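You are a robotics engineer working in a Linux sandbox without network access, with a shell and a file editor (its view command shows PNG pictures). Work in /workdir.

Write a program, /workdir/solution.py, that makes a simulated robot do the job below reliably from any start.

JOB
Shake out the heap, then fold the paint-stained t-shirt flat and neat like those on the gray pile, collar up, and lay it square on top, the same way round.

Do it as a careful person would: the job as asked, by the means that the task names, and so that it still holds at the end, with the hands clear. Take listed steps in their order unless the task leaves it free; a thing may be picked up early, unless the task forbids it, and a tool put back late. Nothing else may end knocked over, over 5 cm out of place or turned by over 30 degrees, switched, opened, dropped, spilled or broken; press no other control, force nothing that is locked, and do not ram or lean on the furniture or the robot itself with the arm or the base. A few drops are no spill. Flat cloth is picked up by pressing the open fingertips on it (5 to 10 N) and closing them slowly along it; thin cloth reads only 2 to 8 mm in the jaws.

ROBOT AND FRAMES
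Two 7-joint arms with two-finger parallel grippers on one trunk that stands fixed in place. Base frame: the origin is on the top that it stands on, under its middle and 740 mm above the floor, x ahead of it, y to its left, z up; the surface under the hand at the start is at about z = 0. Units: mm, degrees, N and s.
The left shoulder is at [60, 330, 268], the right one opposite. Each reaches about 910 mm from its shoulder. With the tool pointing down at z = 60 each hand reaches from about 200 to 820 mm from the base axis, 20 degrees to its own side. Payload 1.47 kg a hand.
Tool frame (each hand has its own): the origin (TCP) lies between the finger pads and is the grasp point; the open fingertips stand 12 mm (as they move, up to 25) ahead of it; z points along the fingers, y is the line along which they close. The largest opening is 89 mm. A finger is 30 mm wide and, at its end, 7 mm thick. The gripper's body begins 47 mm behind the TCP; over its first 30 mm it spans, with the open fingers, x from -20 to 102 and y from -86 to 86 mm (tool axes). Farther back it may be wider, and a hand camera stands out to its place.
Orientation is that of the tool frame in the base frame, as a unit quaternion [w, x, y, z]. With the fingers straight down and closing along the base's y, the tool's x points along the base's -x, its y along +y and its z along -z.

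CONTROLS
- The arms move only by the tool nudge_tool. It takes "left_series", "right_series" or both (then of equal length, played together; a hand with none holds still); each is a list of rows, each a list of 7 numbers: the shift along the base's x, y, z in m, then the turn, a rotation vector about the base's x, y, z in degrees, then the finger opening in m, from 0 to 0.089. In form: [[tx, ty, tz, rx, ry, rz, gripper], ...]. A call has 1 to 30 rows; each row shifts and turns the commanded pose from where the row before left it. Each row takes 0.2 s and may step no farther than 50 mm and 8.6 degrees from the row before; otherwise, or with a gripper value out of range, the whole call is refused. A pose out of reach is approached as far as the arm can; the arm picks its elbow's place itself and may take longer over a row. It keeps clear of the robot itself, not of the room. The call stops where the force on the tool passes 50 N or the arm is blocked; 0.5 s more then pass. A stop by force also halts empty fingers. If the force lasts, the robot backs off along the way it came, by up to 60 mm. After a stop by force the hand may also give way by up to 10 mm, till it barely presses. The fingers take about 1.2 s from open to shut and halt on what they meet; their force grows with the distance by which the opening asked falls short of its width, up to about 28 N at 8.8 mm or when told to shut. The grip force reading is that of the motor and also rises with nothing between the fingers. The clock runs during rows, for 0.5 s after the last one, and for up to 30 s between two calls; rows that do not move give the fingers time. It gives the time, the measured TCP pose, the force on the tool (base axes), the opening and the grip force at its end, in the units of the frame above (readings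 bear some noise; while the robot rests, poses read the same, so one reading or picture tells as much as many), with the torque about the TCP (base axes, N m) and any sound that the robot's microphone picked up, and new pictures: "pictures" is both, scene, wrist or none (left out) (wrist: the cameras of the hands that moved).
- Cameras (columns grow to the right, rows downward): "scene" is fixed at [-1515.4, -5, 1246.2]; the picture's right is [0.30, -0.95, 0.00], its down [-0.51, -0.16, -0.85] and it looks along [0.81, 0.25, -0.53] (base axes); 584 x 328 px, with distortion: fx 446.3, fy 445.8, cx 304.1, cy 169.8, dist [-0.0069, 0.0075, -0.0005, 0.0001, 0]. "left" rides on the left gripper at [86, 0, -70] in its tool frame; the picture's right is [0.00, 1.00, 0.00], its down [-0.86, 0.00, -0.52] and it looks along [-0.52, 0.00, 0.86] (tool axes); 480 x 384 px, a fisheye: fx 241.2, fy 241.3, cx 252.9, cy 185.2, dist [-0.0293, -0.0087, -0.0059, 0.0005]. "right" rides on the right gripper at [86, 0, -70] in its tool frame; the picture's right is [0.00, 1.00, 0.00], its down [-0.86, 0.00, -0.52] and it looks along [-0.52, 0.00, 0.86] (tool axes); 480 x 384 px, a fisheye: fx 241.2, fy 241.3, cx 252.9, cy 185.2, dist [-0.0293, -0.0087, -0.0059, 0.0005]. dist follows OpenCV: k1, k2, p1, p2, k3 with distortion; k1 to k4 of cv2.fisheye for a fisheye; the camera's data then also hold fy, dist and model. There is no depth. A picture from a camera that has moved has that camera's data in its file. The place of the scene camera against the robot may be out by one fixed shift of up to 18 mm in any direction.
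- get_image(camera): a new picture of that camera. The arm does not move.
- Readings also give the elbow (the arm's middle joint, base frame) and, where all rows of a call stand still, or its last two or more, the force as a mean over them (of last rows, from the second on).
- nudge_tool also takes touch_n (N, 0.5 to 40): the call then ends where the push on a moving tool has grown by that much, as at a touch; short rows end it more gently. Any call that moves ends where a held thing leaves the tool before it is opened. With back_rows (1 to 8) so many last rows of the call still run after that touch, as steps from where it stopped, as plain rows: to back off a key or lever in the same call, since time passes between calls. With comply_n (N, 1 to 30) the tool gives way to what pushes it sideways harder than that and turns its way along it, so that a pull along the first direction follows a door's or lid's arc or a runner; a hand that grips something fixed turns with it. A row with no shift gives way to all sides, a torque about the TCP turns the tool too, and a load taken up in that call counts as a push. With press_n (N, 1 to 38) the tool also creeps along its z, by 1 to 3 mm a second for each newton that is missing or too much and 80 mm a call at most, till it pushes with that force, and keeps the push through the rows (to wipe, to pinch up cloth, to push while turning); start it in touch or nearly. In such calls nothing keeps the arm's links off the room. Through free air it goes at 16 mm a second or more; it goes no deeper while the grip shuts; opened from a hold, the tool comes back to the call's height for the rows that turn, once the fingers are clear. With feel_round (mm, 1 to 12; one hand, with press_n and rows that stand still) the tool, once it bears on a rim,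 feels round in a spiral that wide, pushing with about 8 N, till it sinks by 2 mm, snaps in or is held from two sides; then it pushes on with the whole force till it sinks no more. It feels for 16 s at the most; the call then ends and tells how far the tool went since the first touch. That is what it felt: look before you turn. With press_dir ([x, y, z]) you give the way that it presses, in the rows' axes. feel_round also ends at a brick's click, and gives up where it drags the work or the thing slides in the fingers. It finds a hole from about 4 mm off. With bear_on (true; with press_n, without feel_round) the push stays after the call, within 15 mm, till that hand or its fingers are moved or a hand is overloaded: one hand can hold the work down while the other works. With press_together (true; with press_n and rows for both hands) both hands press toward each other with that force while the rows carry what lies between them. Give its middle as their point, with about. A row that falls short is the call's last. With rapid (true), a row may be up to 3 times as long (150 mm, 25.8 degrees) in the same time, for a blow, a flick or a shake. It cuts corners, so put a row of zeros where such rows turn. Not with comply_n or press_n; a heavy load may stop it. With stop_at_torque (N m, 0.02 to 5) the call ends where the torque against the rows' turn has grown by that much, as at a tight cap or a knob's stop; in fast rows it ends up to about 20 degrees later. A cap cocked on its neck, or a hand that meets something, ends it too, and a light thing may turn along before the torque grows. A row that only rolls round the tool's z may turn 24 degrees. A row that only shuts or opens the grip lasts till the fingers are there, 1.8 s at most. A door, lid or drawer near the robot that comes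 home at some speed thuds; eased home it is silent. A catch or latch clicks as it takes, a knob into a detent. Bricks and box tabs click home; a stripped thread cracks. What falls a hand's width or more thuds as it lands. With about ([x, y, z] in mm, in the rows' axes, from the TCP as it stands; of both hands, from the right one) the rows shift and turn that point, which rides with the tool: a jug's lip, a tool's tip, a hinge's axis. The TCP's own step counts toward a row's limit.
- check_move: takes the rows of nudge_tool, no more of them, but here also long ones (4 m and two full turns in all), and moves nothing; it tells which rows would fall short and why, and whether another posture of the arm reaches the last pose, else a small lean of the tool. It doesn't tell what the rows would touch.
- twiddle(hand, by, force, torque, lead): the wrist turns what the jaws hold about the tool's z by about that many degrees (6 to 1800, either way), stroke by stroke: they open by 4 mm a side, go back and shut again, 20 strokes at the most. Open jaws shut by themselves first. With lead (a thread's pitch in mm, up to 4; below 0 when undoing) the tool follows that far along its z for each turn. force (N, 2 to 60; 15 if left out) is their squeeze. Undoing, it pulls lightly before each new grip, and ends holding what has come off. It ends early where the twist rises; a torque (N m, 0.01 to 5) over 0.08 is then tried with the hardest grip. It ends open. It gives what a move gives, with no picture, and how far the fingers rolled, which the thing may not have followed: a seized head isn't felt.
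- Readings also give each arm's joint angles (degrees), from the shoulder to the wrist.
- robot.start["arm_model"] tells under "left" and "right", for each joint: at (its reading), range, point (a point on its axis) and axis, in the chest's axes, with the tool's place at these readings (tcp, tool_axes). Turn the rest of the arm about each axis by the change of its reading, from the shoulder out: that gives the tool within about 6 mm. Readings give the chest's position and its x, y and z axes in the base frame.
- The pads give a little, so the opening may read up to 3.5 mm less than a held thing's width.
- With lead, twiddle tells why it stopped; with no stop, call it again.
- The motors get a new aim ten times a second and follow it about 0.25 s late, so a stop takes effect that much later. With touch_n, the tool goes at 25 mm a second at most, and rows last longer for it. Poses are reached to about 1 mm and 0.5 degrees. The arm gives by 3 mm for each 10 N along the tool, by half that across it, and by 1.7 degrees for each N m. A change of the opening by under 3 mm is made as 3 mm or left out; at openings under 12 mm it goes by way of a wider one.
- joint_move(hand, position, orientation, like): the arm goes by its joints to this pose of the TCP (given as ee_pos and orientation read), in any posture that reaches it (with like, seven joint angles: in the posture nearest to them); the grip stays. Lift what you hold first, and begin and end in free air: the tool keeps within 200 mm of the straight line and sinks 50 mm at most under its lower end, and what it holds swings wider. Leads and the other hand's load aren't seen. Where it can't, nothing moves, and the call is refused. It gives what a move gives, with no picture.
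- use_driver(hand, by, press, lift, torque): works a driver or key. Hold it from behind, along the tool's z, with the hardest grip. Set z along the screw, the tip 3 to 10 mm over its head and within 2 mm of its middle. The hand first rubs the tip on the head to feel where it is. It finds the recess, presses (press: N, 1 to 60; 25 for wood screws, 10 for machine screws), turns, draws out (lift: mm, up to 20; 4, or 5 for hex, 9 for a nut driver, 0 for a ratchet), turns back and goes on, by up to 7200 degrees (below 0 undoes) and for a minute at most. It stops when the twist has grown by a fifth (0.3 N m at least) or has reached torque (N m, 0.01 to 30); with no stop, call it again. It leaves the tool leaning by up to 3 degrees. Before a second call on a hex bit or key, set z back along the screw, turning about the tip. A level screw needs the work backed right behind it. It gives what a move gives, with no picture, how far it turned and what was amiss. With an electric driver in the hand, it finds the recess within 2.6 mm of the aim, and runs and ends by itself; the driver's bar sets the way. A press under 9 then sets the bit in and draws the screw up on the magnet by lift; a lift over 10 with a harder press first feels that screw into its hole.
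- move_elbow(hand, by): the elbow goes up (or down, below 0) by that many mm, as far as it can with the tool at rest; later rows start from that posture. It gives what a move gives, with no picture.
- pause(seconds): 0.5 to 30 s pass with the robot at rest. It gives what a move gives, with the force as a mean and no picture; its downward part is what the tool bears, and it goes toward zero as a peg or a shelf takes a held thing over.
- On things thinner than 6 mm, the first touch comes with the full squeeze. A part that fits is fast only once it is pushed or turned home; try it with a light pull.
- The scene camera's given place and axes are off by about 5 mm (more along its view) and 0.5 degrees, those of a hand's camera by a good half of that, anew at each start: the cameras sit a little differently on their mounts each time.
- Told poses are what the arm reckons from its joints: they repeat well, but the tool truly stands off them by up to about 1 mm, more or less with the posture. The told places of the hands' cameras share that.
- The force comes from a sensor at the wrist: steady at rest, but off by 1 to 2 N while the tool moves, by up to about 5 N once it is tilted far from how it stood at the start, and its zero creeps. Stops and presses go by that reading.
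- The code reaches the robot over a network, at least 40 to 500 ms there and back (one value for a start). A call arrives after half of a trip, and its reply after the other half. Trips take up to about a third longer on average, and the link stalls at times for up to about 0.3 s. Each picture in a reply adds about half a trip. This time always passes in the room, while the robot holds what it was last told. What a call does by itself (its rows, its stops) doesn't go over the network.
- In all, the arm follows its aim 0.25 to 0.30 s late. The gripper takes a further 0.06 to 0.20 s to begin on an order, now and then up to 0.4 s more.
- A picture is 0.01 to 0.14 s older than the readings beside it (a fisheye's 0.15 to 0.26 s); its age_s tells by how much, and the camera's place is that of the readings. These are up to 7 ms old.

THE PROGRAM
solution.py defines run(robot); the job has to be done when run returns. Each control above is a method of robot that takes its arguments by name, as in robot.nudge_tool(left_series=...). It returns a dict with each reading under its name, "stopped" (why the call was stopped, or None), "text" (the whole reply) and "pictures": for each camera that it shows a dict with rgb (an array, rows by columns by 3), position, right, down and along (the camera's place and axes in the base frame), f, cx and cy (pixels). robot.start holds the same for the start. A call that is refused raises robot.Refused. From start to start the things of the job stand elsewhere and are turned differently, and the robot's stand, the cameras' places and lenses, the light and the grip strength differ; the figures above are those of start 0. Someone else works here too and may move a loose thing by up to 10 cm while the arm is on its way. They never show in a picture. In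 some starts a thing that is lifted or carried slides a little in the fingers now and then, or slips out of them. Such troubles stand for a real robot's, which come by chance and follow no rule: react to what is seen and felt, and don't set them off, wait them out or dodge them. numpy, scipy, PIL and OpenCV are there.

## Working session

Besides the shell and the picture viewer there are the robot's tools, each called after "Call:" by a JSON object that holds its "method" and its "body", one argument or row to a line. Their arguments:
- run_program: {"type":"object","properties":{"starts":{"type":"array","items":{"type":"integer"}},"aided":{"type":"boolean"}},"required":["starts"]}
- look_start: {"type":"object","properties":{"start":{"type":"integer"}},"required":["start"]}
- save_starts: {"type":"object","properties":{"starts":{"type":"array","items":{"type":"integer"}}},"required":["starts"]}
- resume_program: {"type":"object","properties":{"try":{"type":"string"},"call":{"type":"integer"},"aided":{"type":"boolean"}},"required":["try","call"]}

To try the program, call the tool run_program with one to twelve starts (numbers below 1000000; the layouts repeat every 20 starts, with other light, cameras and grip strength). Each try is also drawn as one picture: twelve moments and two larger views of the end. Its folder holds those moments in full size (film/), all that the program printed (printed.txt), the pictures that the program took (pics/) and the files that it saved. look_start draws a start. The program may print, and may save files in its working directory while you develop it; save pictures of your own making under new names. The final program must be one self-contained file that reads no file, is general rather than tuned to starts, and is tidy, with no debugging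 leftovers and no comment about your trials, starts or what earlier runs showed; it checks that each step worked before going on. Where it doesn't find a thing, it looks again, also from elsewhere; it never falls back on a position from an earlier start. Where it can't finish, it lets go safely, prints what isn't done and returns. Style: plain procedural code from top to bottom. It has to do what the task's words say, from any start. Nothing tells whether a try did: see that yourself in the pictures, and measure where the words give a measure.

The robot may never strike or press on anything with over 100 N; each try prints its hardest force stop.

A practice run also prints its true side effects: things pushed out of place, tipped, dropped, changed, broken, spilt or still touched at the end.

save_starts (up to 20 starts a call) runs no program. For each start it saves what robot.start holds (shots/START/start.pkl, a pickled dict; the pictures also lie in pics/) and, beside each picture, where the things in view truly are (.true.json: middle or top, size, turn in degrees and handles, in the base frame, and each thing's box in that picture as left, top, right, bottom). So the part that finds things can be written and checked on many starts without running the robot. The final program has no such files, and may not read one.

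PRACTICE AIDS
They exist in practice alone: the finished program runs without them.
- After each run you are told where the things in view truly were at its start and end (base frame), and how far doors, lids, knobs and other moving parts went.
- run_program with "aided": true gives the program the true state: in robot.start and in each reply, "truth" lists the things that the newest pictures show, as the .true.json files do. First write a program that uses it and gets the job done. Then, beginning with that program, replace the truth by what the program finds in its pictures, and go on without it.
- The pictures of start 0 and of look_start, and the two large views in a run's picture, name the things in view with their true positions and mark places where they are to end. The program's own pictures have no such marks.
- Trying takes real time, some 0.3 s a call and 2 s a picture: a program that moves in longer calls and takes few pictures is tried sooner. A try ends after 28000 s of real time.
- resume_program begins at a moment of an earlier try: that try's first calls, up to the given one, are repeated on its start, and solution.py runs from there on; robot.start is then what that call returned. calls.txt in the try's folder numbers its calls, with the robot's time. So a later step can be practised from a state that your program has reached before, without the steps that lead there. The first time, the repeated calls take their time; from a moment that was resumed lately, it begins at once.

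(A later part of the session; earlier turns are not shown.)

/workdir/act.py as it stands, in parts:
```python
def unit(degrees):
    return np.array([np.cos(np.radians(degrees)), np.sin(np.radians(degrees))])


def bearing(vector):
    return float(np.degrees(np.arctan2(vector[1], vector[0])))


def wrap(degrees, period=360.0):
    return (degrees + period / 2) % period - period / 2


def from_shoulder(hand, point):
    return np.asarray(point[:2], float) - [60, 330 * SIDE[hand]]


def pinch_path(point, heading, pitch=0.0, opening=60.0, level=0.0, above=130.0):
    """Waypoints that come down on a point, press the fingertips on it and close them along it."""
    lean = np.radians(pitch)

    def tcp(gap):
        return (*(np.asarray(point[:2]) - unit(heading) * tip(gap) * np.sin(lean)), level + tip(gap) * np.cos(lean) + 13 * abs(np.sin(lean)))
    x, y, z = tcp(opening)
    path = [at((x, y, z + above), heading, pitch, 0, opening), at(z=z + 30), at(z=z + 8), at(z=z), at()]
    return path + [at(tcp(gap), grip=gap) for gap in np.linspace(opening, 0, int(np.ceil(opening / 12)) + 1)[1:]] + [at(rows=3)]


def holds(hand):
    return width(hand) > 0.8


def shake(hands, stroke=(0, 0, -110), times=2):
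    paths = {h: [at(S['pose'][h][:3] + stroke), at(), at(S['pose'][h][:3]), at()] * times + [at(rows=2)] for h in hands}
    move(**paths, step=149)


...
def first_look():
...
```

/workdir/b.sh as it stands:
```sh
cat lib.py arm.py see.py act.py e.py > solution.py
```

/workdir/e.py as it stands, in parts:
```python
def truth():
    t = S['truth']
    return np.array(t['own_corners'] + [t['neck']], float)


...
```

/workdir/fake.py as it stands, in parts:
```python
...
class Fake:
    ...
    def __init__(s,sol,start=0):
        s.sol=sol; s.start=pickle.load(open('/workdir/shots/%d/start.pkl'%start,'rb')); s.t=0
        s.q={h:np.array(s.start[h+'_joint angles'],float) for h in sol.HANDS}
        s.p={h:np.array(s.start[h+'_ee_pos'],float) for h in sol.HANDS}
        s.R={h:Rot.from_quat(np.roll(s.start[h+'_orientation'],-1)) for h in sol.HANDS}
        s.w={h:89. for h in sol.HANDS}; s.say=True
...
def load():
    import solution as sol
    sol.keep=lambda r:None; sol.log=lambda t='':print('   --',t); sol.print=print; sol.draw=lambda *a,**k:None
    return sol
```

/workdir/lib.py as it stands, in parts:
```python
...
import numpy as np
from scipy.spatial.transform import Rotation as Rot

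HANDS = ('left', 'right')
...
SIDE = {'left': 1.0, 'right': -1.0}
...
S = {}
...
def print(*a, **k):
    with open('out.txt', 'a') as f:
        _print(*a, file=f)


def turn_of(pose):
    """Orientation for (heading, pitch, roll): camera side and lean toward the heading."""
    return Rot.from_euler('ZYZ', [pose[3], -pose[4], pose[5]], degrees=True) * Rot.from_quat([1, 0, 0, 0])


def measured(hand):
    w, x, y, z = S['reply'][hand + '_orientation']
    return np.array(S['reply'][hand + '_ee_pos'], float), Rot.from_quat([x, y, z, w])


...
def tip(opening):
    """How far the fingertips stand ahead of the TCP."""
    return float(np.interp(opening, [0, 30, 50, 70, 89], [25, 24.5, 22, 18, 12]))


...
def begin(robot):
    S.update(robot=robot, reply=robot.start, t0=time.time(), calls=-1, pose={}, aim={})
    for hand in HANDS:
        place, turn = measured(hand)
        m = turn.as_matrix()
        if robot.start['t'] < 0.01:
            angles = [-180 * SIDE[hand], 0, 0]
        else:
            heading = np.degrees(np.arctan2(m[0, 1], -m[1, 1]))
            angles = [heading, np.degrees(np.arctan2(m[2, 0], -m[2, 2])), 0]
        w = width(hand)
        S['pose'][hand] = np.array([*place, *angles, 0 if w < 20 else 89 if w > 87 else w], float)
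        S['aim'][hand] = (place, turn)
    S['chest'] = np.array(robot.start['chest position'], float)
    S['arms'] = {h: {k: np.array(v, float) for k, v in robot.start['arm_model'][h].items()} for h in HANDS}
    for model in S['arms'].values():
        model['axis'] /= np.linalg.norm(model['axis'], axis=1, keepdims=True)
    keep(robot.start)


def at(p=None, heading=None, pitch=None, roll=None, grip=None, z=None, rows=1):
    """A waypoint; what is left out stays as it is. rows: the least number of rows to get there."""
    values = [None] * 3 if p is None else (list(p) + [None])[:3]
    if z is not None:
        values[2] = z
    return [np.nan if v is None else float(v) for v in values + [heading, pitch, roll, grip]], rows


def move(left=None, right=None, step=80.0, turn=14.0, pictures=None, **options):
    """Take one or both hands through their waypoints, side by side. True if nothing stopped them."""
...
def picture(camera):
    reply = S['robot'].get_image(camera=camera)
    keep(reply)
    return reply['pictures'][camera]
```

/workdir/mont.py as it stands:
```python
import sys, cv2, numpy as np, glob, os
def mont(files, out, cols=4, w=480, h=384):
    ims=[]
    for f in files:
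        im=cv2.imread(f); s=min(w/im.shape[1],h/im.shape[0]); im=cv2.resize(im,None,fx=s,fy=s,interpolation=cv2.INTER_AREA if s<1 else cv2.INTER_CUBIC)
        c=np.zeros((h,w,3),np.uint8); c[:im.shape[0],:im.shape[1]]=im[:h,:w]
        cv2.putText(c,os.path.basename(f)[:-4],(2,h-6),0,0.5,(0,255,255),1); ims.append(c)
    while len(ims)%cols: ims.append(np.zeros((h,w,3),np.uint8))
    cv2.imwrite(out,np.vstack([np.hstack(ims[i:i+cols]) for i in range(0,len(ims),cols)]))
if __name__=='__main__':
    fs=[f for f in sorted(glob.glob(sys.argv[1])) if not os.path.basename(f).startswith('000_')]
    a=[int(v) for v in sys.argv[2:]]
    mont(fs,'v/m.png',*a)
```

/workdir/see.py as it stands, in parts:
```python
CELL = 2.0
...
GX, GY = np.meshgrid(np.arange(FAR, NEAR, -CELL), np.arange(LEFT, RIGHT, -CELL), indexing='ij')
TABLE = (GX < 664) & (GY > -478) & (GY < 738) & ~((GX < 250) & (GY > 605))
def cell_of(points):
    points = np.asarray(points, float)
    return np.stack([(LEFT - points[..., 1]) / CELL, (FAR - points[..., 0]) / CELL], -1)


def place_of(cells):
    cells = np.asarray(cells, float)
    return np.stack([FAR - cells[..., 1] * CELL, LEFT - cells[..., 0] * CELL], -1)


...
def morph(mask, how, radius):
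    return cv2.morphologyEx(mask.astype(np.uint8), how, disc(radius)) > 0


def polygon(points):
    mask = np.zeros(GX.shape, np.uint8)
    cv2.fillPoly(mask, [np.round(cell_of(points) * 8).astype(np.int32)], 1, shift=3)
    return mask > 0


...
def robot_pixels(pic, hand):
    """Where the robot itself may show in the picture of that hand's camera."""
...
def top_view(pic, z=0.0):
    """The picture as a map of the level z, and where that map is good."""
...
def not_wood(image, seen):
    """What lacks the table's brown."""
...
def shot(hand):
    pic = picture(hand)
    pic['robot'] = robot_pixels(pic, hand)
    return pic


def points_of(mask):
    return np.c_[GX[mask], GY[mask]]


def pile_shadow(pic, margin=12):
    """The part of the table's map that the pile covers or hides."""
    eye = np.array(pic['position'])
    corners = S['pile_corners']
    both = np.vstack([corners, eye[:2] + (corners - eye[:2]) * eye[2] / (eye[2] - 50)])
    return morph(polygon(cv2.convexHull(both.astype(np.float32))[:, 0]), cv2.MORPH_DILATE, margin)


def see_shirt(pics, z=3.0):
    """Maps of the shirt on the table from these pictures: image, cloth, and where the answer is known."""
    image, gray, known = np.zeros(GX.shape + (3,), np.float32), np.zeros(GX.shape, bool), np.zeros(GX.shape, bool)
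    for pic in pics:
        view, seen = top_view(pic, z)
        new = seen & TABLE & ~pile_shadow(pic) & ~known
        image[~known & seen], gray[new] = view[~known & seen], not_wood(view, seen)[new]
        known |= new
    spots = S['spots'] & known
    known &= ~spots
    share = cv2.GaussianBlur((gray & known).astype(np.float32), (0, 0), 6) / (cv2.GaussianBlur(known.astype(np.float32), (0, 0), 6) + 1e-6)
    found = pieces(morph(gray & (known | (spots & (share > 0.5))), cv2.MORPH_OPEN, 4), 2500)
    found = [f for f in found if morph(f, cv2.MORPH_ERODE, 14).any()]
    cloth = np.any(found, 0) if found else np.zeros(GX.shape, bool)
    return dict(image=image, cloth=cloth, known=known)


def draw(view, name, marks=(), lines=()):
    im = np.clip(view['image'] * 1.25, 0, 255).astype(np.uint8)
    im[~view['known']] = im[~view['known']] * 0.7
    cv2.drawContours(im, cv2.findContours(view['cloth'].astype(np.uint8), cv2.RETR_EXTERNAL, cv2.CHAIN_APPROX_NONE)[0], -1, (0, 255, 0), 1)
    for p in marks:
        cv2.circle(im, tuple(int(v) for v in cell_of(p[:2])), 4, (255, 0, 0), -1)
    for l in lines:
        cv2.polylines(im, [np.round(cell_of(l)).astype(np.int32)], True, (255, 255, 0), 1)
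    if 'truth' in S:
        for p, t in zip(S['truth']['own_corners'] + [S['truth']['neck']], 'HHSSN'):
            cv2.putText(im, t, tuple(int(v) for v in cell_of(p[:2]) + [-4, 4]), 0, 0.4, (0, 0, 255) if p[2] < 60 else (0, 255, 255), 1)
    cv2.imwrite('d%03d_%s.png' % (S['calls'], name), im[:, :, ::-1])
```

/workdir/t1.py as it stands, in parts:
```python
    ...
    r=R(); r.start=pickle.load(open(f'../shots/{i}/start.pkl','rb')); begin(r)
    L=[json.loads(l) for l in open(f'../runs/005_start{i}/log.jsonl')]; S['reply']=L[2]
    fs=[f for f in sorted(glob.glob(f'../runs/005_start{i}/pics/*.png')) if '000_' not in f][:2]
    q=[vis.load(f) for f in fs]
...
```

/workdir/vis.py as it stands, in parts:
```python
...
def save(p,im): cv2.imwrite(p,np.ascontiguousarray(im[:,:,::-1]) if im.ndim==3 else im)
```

View /workdir/v/m.png

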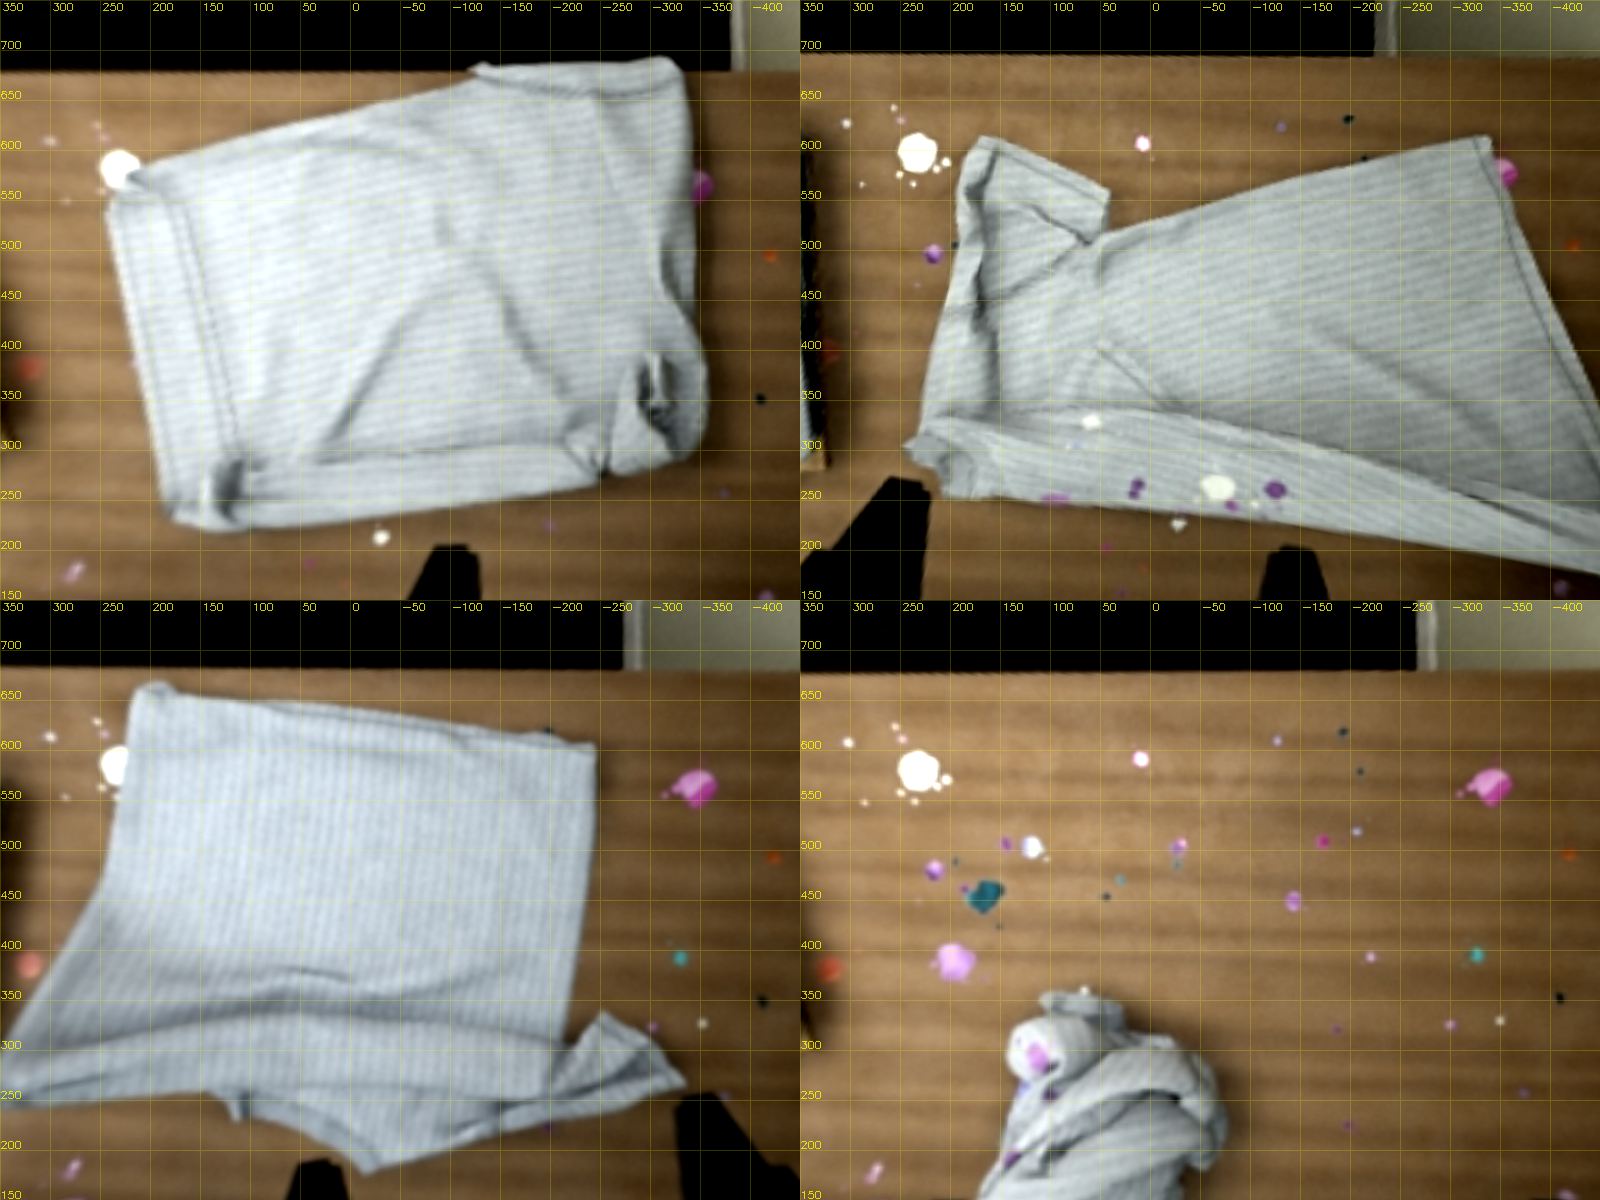

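```bash
cd /workdir; cat > fit.py <<'EOF'


HALF = [(0, 0), (232, 0), (232, 405), (277, 381), (360, 492), (215, 565), (90, 600), (50, 585), (0, 580)]
OUTLINE = np.array(HALF + [(-u, v) for u, v in HALF[-2:0:-1]], float)


def on_shirt(fit, points):
    """Table places of points (across, from the hem up) of the shirt's pattern; across grows to the right of its axis."""
    points = np.asarray(points, float)
    return fit[:2] + points[..., :1] * unit(fit[2] - 90) + points[..., 1:] * unit(fit[2])


def in_pattern(fit, points):
    return (np.asarray(points, float) - fit[:2]) @ np.array([unit(fit[2] - 90), unit(fit[2])]).T


def gaps_to(outline, points):
    """Distances of points from a closed outline."""
    edges = np.roll(outline, -1, 0) - outline
    offsets = points[:, None] - outline
    share = np.clip((offsets * edges).sum(2) / (edges ** 2).sum(1), 0, 1)
    return np.linalg.norm(offsets - share[..., None] * edges, axis=2).min(1)


def rim_of(view, zone):
    """Points of the cloth's rim that are well inside the zone."""
    cells = np.vstack([c[:, 0] for c in cv2.findContours(view['cloth'].astype(np.uint8), cv2.RETR_EXTERNAL, cv2.CHAIN_APPROX_NONE)[0]])
    return place_of(cells[morph(zone, cv2.MORPH_ERODE, 4)[cells[:, 1], cells[:, 0]]])


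def fit_shirt(view, zone, angles=range(0, 360, 4)):
    """Where the flat pattern matches the cloth in the zone: [x, y of the hem's middle, axis], and the area amiss."""
    zone = zone & view['known']
    votes = cv2.resize(((2.0 * view['cloth'] - 1) * zone).astype(np.float32), None, fx=0.25, fy=0.25, interpolation=cv2.INTER_AREA)
    votes, best = np.pad(votes, 80), (-np.inf,)
    for angle in angles:
        shape = on_shirt(np.array([0, 0, angle]), OUTLINE - [0, 330])
        stamp = cv2.fillPoly(np.zeros((105, 105), np.uint8), [np.round((52 - shape[:, ::-1] / (4 * CELL)) * 8).astype(np.int32)], 1, shift=3)
        _, score, _, corner = cv2.minMaxLoc(cv2.matchTemplate(votes, stamp.astype(np.float32), cv2.TM_CCORR))
        best = max(best, (score, angle, corner))
    fit = np.r_[place_of((np.array(best[2]) - 28) * 4 + 1.5) - 330 * unit(best[1]), best[1]]
    rim = rim_of(view, zone)[::3]
    if len(rim) > 10:
        fit = least_squares(lambda f: gaps_to(OUTLINE, in_pattern(f, rim)), fit, loss='cauchy', f_scale=5, x_scale=[1, 1, 0.2], max_nfev=25).x
    pattern = polygon(on_shirt(fit, OUTLINE))
    amiss = zone & ((view['cloth'] & ~morph(pattern, cv2.MORPH_DILATE, 14)) | (~view['cloth'] & morph(pattern, cv2.MORPH_ERODE, 14)))
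    return fit, amiss.sum() * CELL ** 2


def stains(view):
    """The area of paint on the cloth's upper side."""
    inside = morph(view['cloth'], cv2.MORPH_ERODE, 16)
    tone = np.log(cv2.GaussianBlur(view['image'], (0, 0), 1.0) + 4)
    hue = tone - tone.mean(2, keepdims=True)
    return (morph(inside & (np.linalg.norm(hue - np.median(hue[inside], 0), axis=2) > 0.13), cv2.MORPH_OPEN, 2)).sum() * CELL ** 2
EOF
sed -i 's/^from scipy.spatial.transform import Rotation as Rot/from scipy.optimize import least_squares\nfrom scipy.spatial.transform import Rotation as Rot/' lib.py
echo 'cat lib.py arm.py see.py fit.py act.py e.py > solution.py' > b.sh; sh b.sh
cat > off.py <<'EOF'
"""Offline replay of a try's pictures through the program's perception."""
import json, glob, pickle, numpy as np, cv2, vis, os
import solution as sol
from solution import S
class R: pass
def open_run(d):
    log=[json.loads(l) for l in open(d+'/log.jsonl')]
    st=int(d.split('start')[-1]); r=R(); r.start=dict(log[0])
    if 'arm_model' not in r.start: r.start['arm_model']=pickle.load(open('/workdir/shots/%d/start.pkl'%(st%20),'rb'))['arm_model']
    keep=sol.keep; sol.keep=lambda r:None; sol.print=print; sol.begin(r)
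    pics=[]; files=sorted(f for f in glob.glob(d+'/pics/*.png') if not os.path.basename(f).startswith('000_') and 'scene' not in f)
    for f in files:
        p=vis.load(f); hand='left' if 'left' in f else 'right'
        c=[e for e in log if hand+'_ee_pos' in e]
        def cam(e):
            w,x,y,z=e[hand+'_orientation']; return np.array(e[hand+'_ee_pos'])+sol.Rot.from_quat([x,y,z,w]).apply([86,0,-70])
        dist=np.array([np.linalg.norm(cam(e)-p['position']) for e in c])
        last=pics[-1]['call'] if pics else 0
        k=next(i for i,e in enumerate(c) if dist[i]<dist[[j for j,e2 in enumerate(c) if e2['call']>=last]].min()+0.3 and e['call']>=last)
        S['reply']=c[k]; p['robot']=sol.robot_pixels(p,hand); p.update(hand=hand,call=c[k]['call'],reply=c[k],file=f)
        nxt=[e for e in log if e['call']>c[k]['call'] and any('paint' in t['name'] for t in e.get('truth',[]))]
        p['truth']=next(t for t in nxt[0]['truth'] if 'paint' in t['name']) if nxt else None
        pics.append(p)
    return pics
def first(pics):
    it=iter(pics[:2]); mv,sh=sol.move,sol.shot; sol.move=lambda *a,**k:None; sol.shot=lambda h:next(it); sol.first_look(); sol.move,sol.shot=mv,sh
def groups(pics):
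    g={}
    for p in pics: g.setdefault(p['call'],[]).append(p)
    return list(g.values())
def image(view,lines=(),marks=(),text='',truth=None):
    im=np.clip(view['image']*1.2,0,255).astype(np.uint8)
    cv2.drawContours(im,cv2.findContours(view['cloth'].astype(np.uint8),cv2.RETR_EXTERNAL,cv2.CHAIN_APPROX_NONE)[0],-1,(0,255,0),1)
    for l in lines: cv2.polylines(im,[np.round(sol.cell_of(l)).astype(np.int32)],True,(255,255,0),1)
    for p in marks: cv2.circle(im,tuple(int(v) for v in sol.cell_of(np.array(p)[:2])),4,(255,0,0),-1)
    if truth:
        for p,t in zip(truth['own_corners']+[truth['neck']],'HHSSN'): cv2.putText(im,t,tuple(int(v) for v in sol.cell_of(p[:2])+[-4,4]),0,0.4,(0,0,255) if p[2]<60 else (0,255,255),1)
    cv2.putText(im,text,(2,314),0,0.45,(255,255,0),1)
    return im
def sheet(ims,cols=2,out='/workdir/v/m.png'):
    ims=list(ims)
    while len(ims)%cols: ims.append(np.zeros_like(ims[0]))
    vis.save(out,np.vstack([np.hstack(ims[i:i+cols]) for i in range(0,len(ims),cols)]))
EOF
cat > t2.py <<'EOF'
from off import *
import time
ims=[]
for s in (2,5,10,11):
    pics=open_run('runs/010_start%d'%s); first(pics)
    for g in groups(pics)[3:]:
        view=sol.see_shirt(g,3)
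        if view['cloth'].sum()<5000 or (s==11 and g[0]['call']>20): continue
        t=time.time(); fit,amiss=sol.fit_shirt(view,sol.GX>400); t=time.time()-t
        ims.append(image(view,[sol.on_shirt(fit,sol.OUTLINE)],text='%d #%d %s amiss %d stains %d t%.2f'%(s,g[0]['call'],np.round(fit),amiss,sol.stains(view),t),truth=g[0]['truth']))
sheet(ims)
EOF
python t2.py
```

```text
pile [427. 335. 360. 291.   8.]
pile [439. 467. 361. 291.   5.]
pile [434. 514. 358. 291.  17.]
pile [431. 503. 292. 365.  80.]
```

View /workdir/v/m.png

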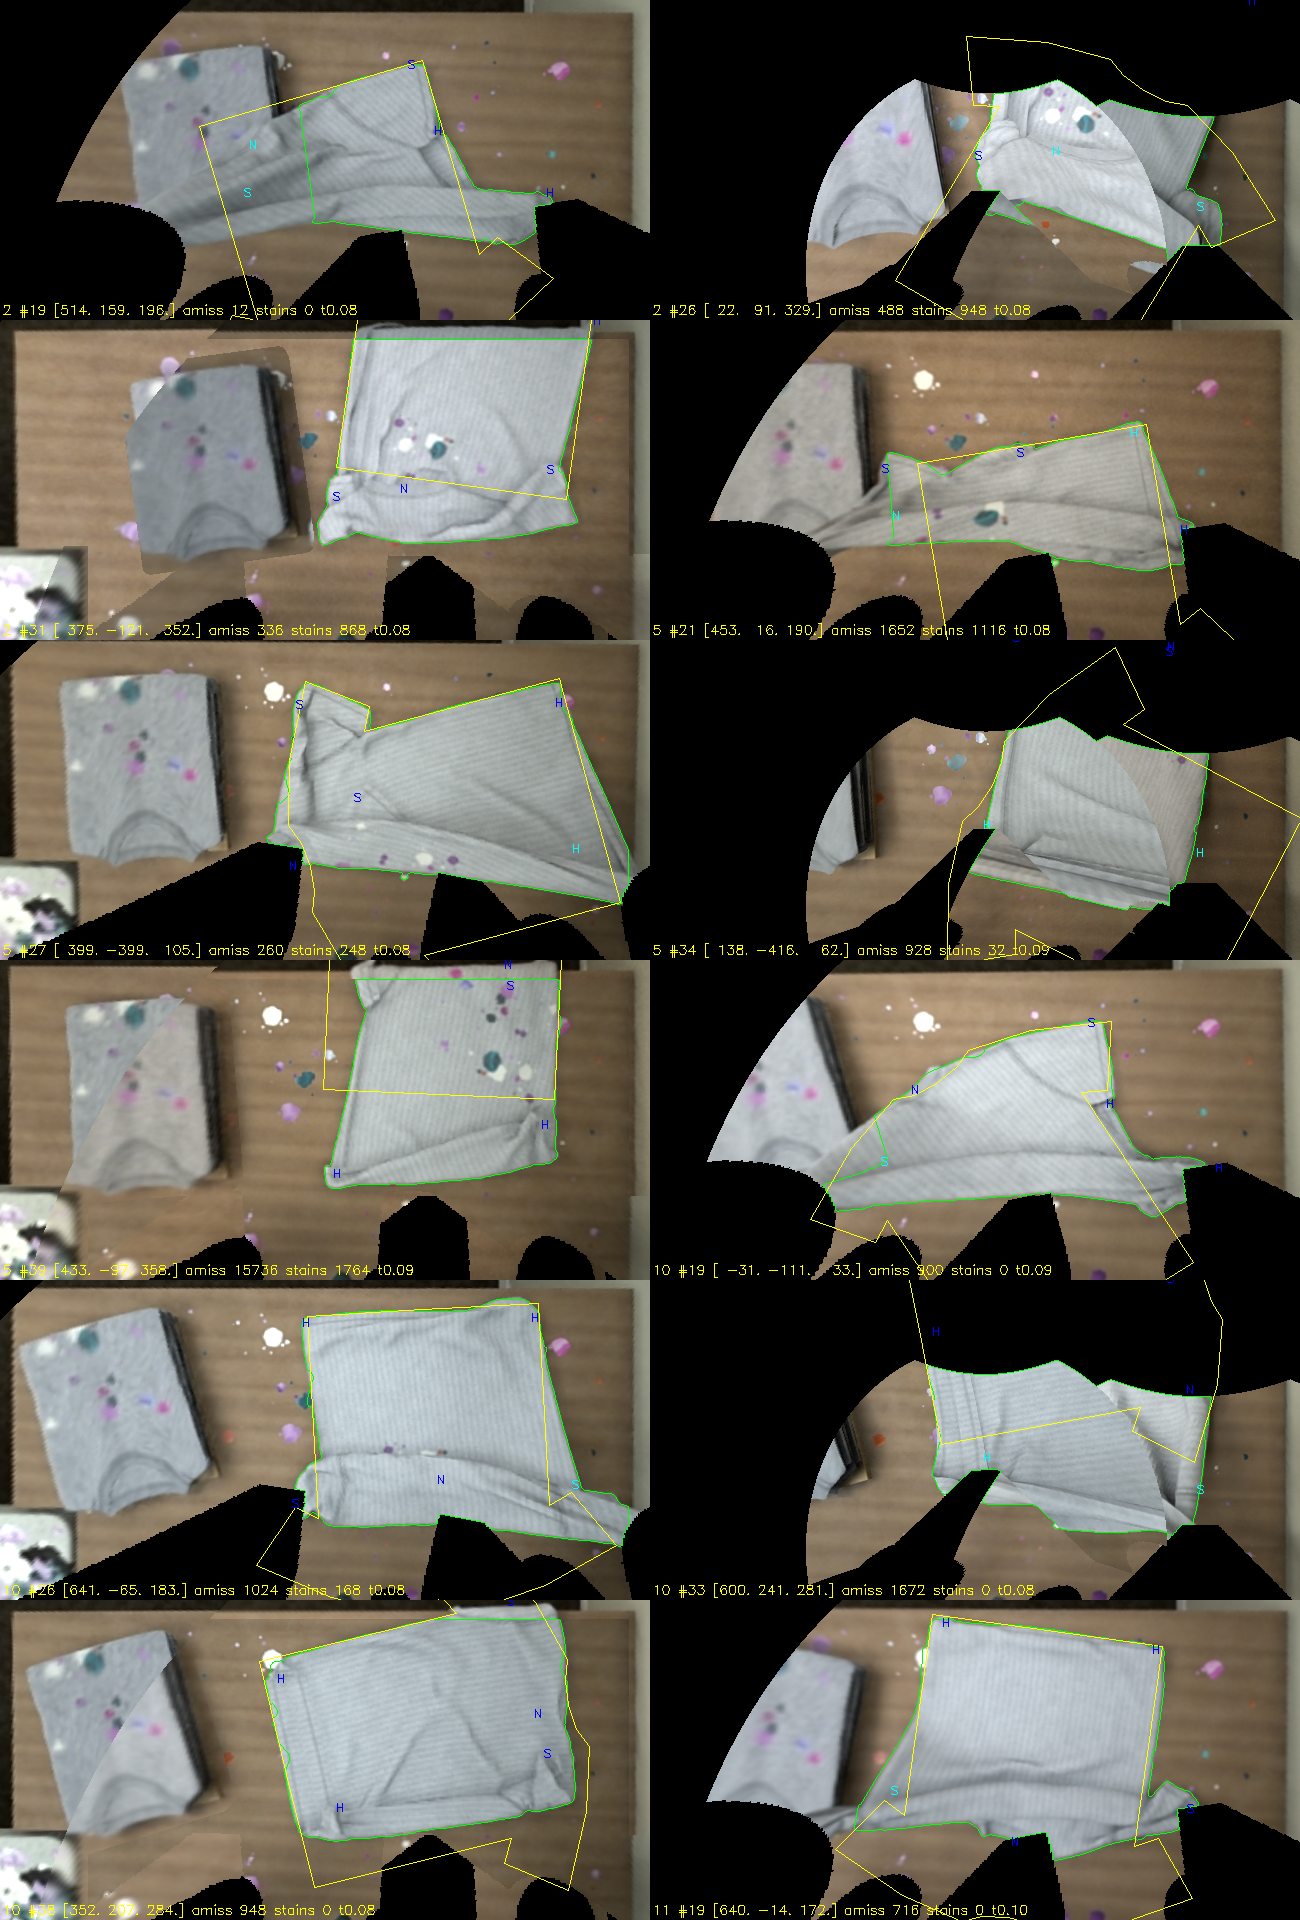

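```bash
cd /workdir; python - <<'EOF'
s=open('see.py').read()
old=s[s.index("def see_shirt"):s.index("    spots = S['spots'] & known")]
new='''def see_shirt(pics, z=3.0):
    """Maps of the shirt on the table from these pictures: image, cloth, and where the answer is known."""
    image, gray, known = np.zeros(GX.shape + (3,), np.float32), np.zeros(GX.shape, bool), np.zeros(GX.shape, bool)
    slant = np.full(GX.shape, np.inf)
    for pic in pics:
        view, seen = top_view(pic, z)
        x, y, height = pic['position']
        mine, other = np.hypot(GX - x, GY - y) / height, not_wood(view, seen)
        free = seen & TABLE & ~pile_shadow(pic)
        if (other & free).sum() > 500:
            view *= 150 / np.median(view[other & free], 0)
        new = free & (mine < slant)
        image[new | (seen & ~known)], gray[new], slant[new] = view[new | (seen & ~known)], other[new], mine[new]
        known |= new
'''
s=s.replace(old,new)
s=s.replace("cv2.polylines(im, [np.round(cell_of(l)).astype(np.int32)], True, (255, 255, 0), 1)","cv2.polylines(im, [np.round(cell_of(l)).astype(np.int32)], True, (255, 255, 0), 1)")
s=s.replace("im[~view['known']] = im[~view['known']] * 0.7","im[~view['known']] = im[~view['known']] * 0.9")
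open('see.py','w').write(s)
s=open('act.py').read()
s=s.replace("[1:]] + [at(rows=3)]","[1:]] + [at()]")
s=s.replace('''def holds(hand):''','''def release_path(level=2.0, opening=44.0):
    """Waypoints that set the pinched cloth down, stroke its crease open and leave upward."""
    return [at(z=level + tip(0), pitch=0, rows=2)] + [at(z=level + tip(gap), grip=gap) for gap in np.linspace(0, opening, 4)[1:]] + [at(), at(z=level + 110)]


def pitch_for(hand, point):
    """The lean that a hand needs to reach a place on the table."""
    return float(np.interp(np.linalg.norm(from_shoulder(hand, point)), [670, 740, 795, 840, 865], [0, 15, 30, 45, 55]))


def pinch_at(hand, point, heading=0.0, **options):
    """A pinch with the camera toward that heading, leaning away from the shoulder if the place is far."""
    lean = bearing(from_shoulder(hand, point))
    return pinch_path(point, lean, pitch_for(hand, point), heading - lean, **options)


def holds(hand):''')
s=s.replace("def pinch_path(point, heading, pitch=0.0, opening=60.0, level=0.0, above=130.0):","def pinch_path(point, heading, pitch=0.0, roll=0.0, opening=60.0, level=0.0, above=130.0):")
s=s.replace('''    lean = np.radians(pitch)

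    def tcp(gap):
        return (*(np.asarray(point[:2]) - unit(heading) * tip(gap) * np.sin(lean)), level + tip(gap) * np.cos(lean) + 13 * abs(np.sin(lean)))
''','''    axes = turn_of([0, 0, 0, heading, pitch, roll]).as_matrix()

    def tcp(gap):
        return np.r_[point[:2], level + 13 * abs(axes[2, 0]) + (gap / 2 + 3) * abs(axes[2, 1])] - tip(gap) * axes[:, 2]
''')
s=s.replace("heading, pitch, 0, opening), at(z=z + 30)","heading, pitch, roll, opening), at(z=z + 30)")
open('act.py','w').write(s)
EOF
cat > mkstate.py <<'EOF'
import sys, base64, zlib, pickle
from off import *
pics=open_run(sys.argv[1]); first(pics)
st={k:S[k] for k in ('pile_corners','spots')}
open('state.py','w').write("\n\ndef restore():\n    import base64, zlib\n    S['pile_corners'] = np.array(%r)\n    S['spots'] = np.unpackbits(np.frombuffer(zlib.decompress(base64.b64decode(%r)), np.uint8))[:GX.size].reshape(GX.shape) > 0\n"%(np.round(S['pile_corners'],1).tolist(),base64.b64encode(zlib.compress(np.packbits(S['spots']).tobytes())).decode()))
EOF
python mkstate.py runs/010_start10; echo 'cat lib.py arm.py see.py fit.py act.py state.py e.py > solution.py' > b.sh; cp e.py e010.py
cat > e.py <<'EOF'


def truth():
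    t = S['truth']
    return np.array(t['own_corners'] + [t['neck']], float)


def true_pile():
    t = max((t for t in S['robot'].start['truth'] if 'folded' in t['name']), key=lambda t: t['centre'][2])
    return np.array([*t['centre'][:2], t['yaw'] - 90])


def look(name, z=3, zone=TABLE, angles=range(0, 360, 4), hands=HANDS):
    view = see_shirt([shot(h) for h in hands], z)
    fit, amiss = fit_shirt(view, zone, angles)
    print(name, 'fit', np.round(fit, 1), 'amiss', amiss, 'stains', stains(view))
    draw(view, name, lines=[on_shirt(fit, OUTLINE)])
    return view, fit


def stand_back():
    return dict(left=[at((430, 130, 500), 0, 12, 0, 60), at()], right=[at((430, -270, 500), 0, 12, 0, 60), at()])


def let_go(level=2.0):
    back = stand_back()
    move(**{h: release_path(level) + back[h] for h in HANDS})


def run(robot):
    begin(robot)
    restore()
    sleeve, hem, way = 'right', 'left', -1
    angles = range(90 * way - 32, 90 * way + 33, 4)
    far = way
    ys = {hem: 150, sleeve: -310}
    # lay long
    move(**{sleeve: [at((730, ys[sleeve], 470), 0, 50), at((400, ys[sleeve], 170), 0, 25), at((235, ys[sleeve], 60), 0, 0)],
            hem: [at((740, ys[hem], 350), 0, 45), at((490, ys[hem], 110), 0, 25), at((360, ys[hem], 50), 0, 0)]}, step=60); log('long')
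    let_go(); log('free')
    picture('scene')
    view, fit = look('long', angles=angles)
    near = {hem: on_shirt(fit, (-far * 210, 24)), sleeve: on_shirt(fit, (-far * 325, 488))}
    print(near)
    move(**{h: pinch_at(h, near[h]) + [at(z=120)] for h in HANDS}); log('near')
    ys = {hem: 155, sleeve: -310}
    move(**{sleeve: [at((480, ys[sleeve], 480), 0, 35, 0), at((640, ys[sleeve], 730), 0, 65)], hem: [at((500, ys[hem], 365), 0, 30, 0), at((640, ys[hem], 615), 0, 55)]}); log('up')
    shake(HANDS, (-50, 0, -50), 1); picture('scene')
    move(**{sleeve: [at((730, ys[sleeve], 580), 0, 55), at((450, ys[sleeve], 460), 0, 30), at((260, ys[sleeve], 340), 0, 5), at()],
            hem: [at((730, ys[hem], 465), 0, 50), at((470, ys[hem], 345), 0, 35), at((300, ys[hem], 230), -40, 35, 40), at()]}, step=55); log('dragged')
    picture('scene')
    view, fit = look('held', zone=GX > 400, angles=angles)
    over = {hem: [on_shirt(fit, (-far * 135, 24)), on_shirt(fit, (-far * 62, 24))], sleeve: [on_shirt(fit, (-far * 135, 488)), on_shirt(fit, (far * 53, 488))]}
    print(over)
    move(**{hem: [at((*over[hem][0], 80), 0, 0, 0), at((*over[hem][1], 45))], sleeve: [at((*over[sleeve][0] + [15, 0], 185), 0, 0, 0), at((*over[sleeve][1], 50))]}, step=35); log('over')
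    let_go(5); log('free')
    picture('scene')
    view, fit = look('fold1', zone=GX > on_shirt(fit, (-far * 100, 300))[0], angles=angles)
    u = min(325, (645 - on_shirt(fit, (0, 500))[0]))
    v = np.interp(u, [215, 325], [540, 488])
    print('far sleeve', u, v)
    spots = {hem: (210, 24), sleeve: (u, v)}
    paths = {}
    for h, (u, v) in spots.items():
        a = u - 136
        paths[h] = pinch_at(h, on_shirt(fit, (far * u, v)))
    move(**paths); log('far')
    for h, (u, v) in spots.items():
        a = u - 136
        paths[h] = [at((*on_shirt(fit, (far * (136 + a * np.cos(t)), v)), 35 + 0.75 * a * np.sin(t) + 6 * t), 0, 0, 0) for t in np.linspace(0, np.pi, 8)[1:]]
    move(**paths, step=60); log('over')
    let_go(8); log('free')
    picture('scene')
    view, _ = look('fold2', z=12, angles=angles)
    # shoulders
    along = in_pattern(fit, points_of(view['cloth']))
    top = along[along[:, 1] > 480]
    low, high = np.percentile(top[:, 0], [0.5, 99.5])
    print('strip', low, high, along[:, 1].min(), along[:, 1].max())
    grips = []
    for u in (low + 28, high - 28):
        grips.append(on_shirt(fit, (u, top[np.abs(top[:, 0] - u) < 12, 1].max() - 8)))
    grips.sort(key=lambda p: p[0])
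    grips = dict(zip(HANDS if way > 0 else HANDS[::-1], grips))
    gap = np.linalg.norm(grips['left'] - grips['right'])
    print(grips, gap)
    move(**{h: pinch_at(h, grips[h], 0) for h in HANDS}); log('shoulders')
    pile = true_pile()
    middle, axis = (grips['left'] + grips['right']) / 2, bearing(grips['left'] - grips['right']) - 90

    def pair(middle, axis, z, pitch, camera):
        out = {}
        for h in HANDS:
            place = np.asarray(middle) + SIDE[h] * gap / 2 * unit(axis + 90)
            lean = bearing(from_shoulder(h, place))
            far = np.hypot(np.linalg.norm(from_shoulder(h, place)), 1.15 * max(0, z - 200))
            out[h] = at((*place, z), lean, pitch if pitch is not None else np.interp(far, [480, 680, 860], [0, 25, 80]), camera - lean)
        return out
    axis = wrap(axis)
    turn = -axis
    print('axis', axis)
    centre = on_shirt(fit, (0, 0))
    stops = [pair(middle + (centre - middle) * 0.25, axis, 330, 15, 0), pair(middle + (centre - middle) * 0.6, axis, 640, 45, 0), pair((430, 60), axis / 2, 700, 55, turn / 2),
             pair(pile[:2] - 70 * unit(pile[2]), pile[2], 700, None, turn + pile[2])]
    move(**{h: [s[h] for s in stops] + [at(rows=4)] for h in HANDS}, step=55); log('hang')
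    picture('scene')
    reach = 170
    while np.linalg.norm(from_shoulder('right', pile[:2] + reach * unit(pile[2]) - gap / 2 * unit(pile[2] + 90))) > 875:
        reach -= 5
    print('reach', reach)
    at_s = lambda s, z, pitch=None: pair(pile[:2] + (s + reach - 170) * unit(pile[2]), pile[2], z, pitch, turn + pile[2])
    stops = [at_s(-50, 650), at_s(60, 540), at_s(170, 430)]
    move(**{h: [s[h] for s in stops] for h in HANDS}, step=40); log('hem down')
    picture('scene')
    stops = [at_s(150, 385), at_s(0, 240), at_s(-150, 100)]
    move(**{h: [s[h] for s in stops] for h in HANDS}, step=40); log('top down')
    picture('scene')
    move(**{h: [at(z=85), at(grip=40, rows=2), at(z=180)] for h in HANDS})
    move(left=[at((*pile[:2], 480), 0, 12, 0), at()], right=[at((400, -100, 400), 0, 12, 0), at()]); log('done')
    picture('scene'); picture('left')
EOF
sh b.sh; cat > f2.py <<'EOF'
import fake, numpy as np, sys
sol=fake.load(); S=sol.S
F=fake.Fake(sol,int(sys.argv[1])); import json
F.start['truth']=json.load(open('shots/%s/pics/000_scene.true.json'%sys.argv[1]))['things']
b=sol.begin
def begin(r):
    b(r); sol.move(left=sol.at((400, 330, 500), 0, 12), right=sol.at((400, -100, 500), 0, 12)); sol.move(left=sol.at((660,110,620),0,60,0,0),right=sol.at((660,-320,730),0,70,0,0))
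sol.begin=begin; sol.picture=lambda c:None
fits=iter([(560,180,-90),(370,180,-90),(370,180,-90),(370,180,-90)])
def look(name,**k):
    f=np.array(next(fits),float); return dict(cloth=sol.polygon(sol.on_shirt(f,[(-140,0),(140,0),(140,585),(-140,585)]))),f
sol.look=look
sol.run(F)
EOF
python f2.py 10
```

```text
pile [434. 514. 358. 291.  17.]
t=3.3 rows=13 l [400, 330, 500] miss=0 v=12 r [400, -100, 500] miss=0 v=14 arms=169 wall=24 mast=184 base=195 
  joint_move
   swivel 5 [17. 21. 24. 26. 30. 39.] [565. 563. 561. 556. 548. 533.] err 0.0
t=6.7 rows=6 l [660, 110, 620] miss=0 v=9 r [660, -320, 730] miss=0 v=12 arms=257 wall=37 mast=112 base=330 
  joint_move
   swivel 2 [-18. -27.  54.] [562. 561. 557.] err 0.0
t=12.3 rows=17 l [360, 150, 50] miss=0 v=13 r [235, -310, 60] miss=0 v=30 arms=334 wall=62 mast=87 base=15 
   -- long
t=16.0 rows=15 l [430, 130, 500] miss=0 v=16 r [430, -270, 500] miss=1 v=17 arms=238 wall=115 mast=-25 base=18   <<<<
   -- free
{'left': array([350., 156.]), 'right': array([ 235., -308.])}
t=20.5 rows=19 l [350, 156, 120] miss=0 v=15 r [235, -308, 120] miss=1 v=23 arms=251 wall=111 mast=-27 base=19   <<<<
   -- near
t=23.2 rows=10 l [640, 155, 615] miss=0 v=14 r [640, -310, 730] miss=0 v=16 arms=251 wall=133 mast=-46 base=83   <<<<
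   -- up
t=25.1 rows=6 l [640, 155, 615] miss=0 v=20 r [640, -310, 730] miss=0 v=24 arms=295 wall=133 mast=89 base=372 
t=29.2 rows=17 l [300, 155, 230] miss=0 v=11 r [260, -310, 340] miss=0 v=11 arms=232 wall=133 mast=-37 base=23   <<<<
   -- dragged
{'left': [array([235., 156.]), array([308., 156.])], 'right': [array([ 235., -308.]), array([ 423., -308.])]}
t=32.7 rows=14 l [308, 156, 45] miss=0 v=6 r [423, -308, 50] miss=0 v=7 arms=164 wall=133 mast=-54 base=24   <<<<
   -- over
t=36.4 rows=15 l [430, 130, 500] miss=0 v=17 r [430, -270, 500] miss=0 v=13 arms=162 wall=117 mast=-9 base=112   <<<<
   -- free
far sleeve 274.99999999999994 511.6363636363637
t=40.5 rows=17 l [580, 156, 25] miss=0 v=10 r [645, -332, 25] miss=0 v=8 arms=223 wall=87 mast=55 base=324 
   -- far
t=43.4 rows=11 l [432, 156, 54] miss=0 v=6 r [367, -332, 54] miss=0 v=12 arms=204 wall=111 mast=-21 base=155   <<<<
   -- over
t=46.9 rows=14 l [430, 130, 500] miss=0 v=16 r [430, -270, 500] miss=0 v=17 arms=219 wall=94 mast=-24 base=155   <<<<
   -- free
strip -139.99999999999994 140.00000000000006 -8.572527594031473e-15 586.0
{'right': array([ 258., -398.]), 'left': array([ 482., -398.])} 224.0
t=51.6 rows=20 l [473, -383, 24] miss=0 v=15 r [258, -398, 25] miss=0 v=15 arms=45 wall=21 mast=-49 base=55   <<<<
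   -- shoulders
axis -90.0
t=58.3 rows=30 l [331, 595, 700] miss=1 v=23 r [393, 380, 700] miss=16 v=29 arms=53 wall=66 mast=-35 base=39   <<<<
   OFF right [ -3. -10. -11.] None ['']
t=59.4 rows=2 l [331, 595, 700] miss=0 v=0 r [396, 390, 711] miss=42 v=8 arms=83 wall=310 mast=29 base=352   <<<<
   OFF right [ -8. -11.  -7.] None ['']
   -- hang
reach 55
   WALL [-145. -113.  -77.  -78.  -78.  -78.  -78.  -78.] [385. 369. 693.  65.  80.  41.   0.] [513. 414. 430.  59.  80.  47.   0.]Traceback (most recent call last):
  File "/workdir/f2.py", line 13, in <module>
    sol.run(F)
    ~~~~~~~^^^
  File "/workdir/solution.py", line 620, in run
    move(**{h: [s[h] for s in stops] for h in HANDS}, step=40); log('hem down')
    ~~~~^^^^^^^^^^^^^^^^^^^^^^^^^^^^^^^^^^^^^^^^^^^^^^^^^^^^^^
  File "/workdir/solution.py", line 106, in move
    keep_off_wall(poses['right'])
    ~~~~~~~~~~~~~^^^^^^^^^^^^^^^^
  File "/workdir/solution.py", line 203, in keep_off_wall
    raise RuntimeError('wall')
RuntimeError: wall
```

```bash
cd /workdir; grep -h -o -E '^[a-zA-Z0-9]+ #[0-9]+|elb=\[[^]]*\]' runs/010_start10/out.txt | paste - - - | tail -14; python - <<'EOF'
from mont import mont
import glob
fs=sorted(glob.glob('runs/010_start10/film/*'))
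print(fs)
mont(sorted(glob.glob('runs/010_start10/pics/*scene.png'))+sorted(glob.glob('runs/010_start5/pics/*scene.png'))[1:3],'v/m.png',2,876,492)
EOF
```

```text
E2 #15	elb=[171, 188, 505]	elb=[-63, -266, 531]
both #16	elb=[43, 366, 563]	elb=[41, -307, 564]
shaken #17	elb=[44, 365, 563]	elb=[41, -305, 564]
laid #18	elb=[-133, 459, 455]	elb=[-54, -275, 537]
C #21	elb=[-133, 459, 455]	elb=[228, -328, 514]
sleeves #22	elb=[71, 337, 565]	elb=[58, -308, 565]
shaken #23	elb=[71, 338, 565]	elb=[58, -306, 565]
laid #25	elb=[-32, 415, 538]	elb=[-157, -212, 434]
hem #28	elb=[259, 148, 395]	elb=[-157, -212, 433]
side #29	elb=[123, 295, 557]	elb=[104, -323, 562]
shaken #30	elb=[122, 296, 557]	elb=[102, -322, 563]
dragged #33	elb=[36, 390, 559]	elb=[-160, -158, 373]
over #37	elb=[103, 291, 560]	elb=[126, -159, 502]
free #38	elb=[72, 364, 564]	elb=[47, -189, 530]
['runs/010_start10/film/00_0s.png', 'runs/010_start10/film/01_12s.png', 'runs/010_start10/film/02_17s.png', 'runs/010_start10/film/03_35s.png', 'runs/010_start10/film/04_51s.png', 'runs/010_start10/film/05_64s.png', 'runs/010_start10/film/06_71s.png', 'runs/010_start10/film/07_82s.png', 'runs/010_start10/film/08_99s.png', 'runs/010_start10/film/09_105s.png', 'runs/010_start10/film/10_112s.png', 'runs/010_start10/film/11_112s.png']
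```

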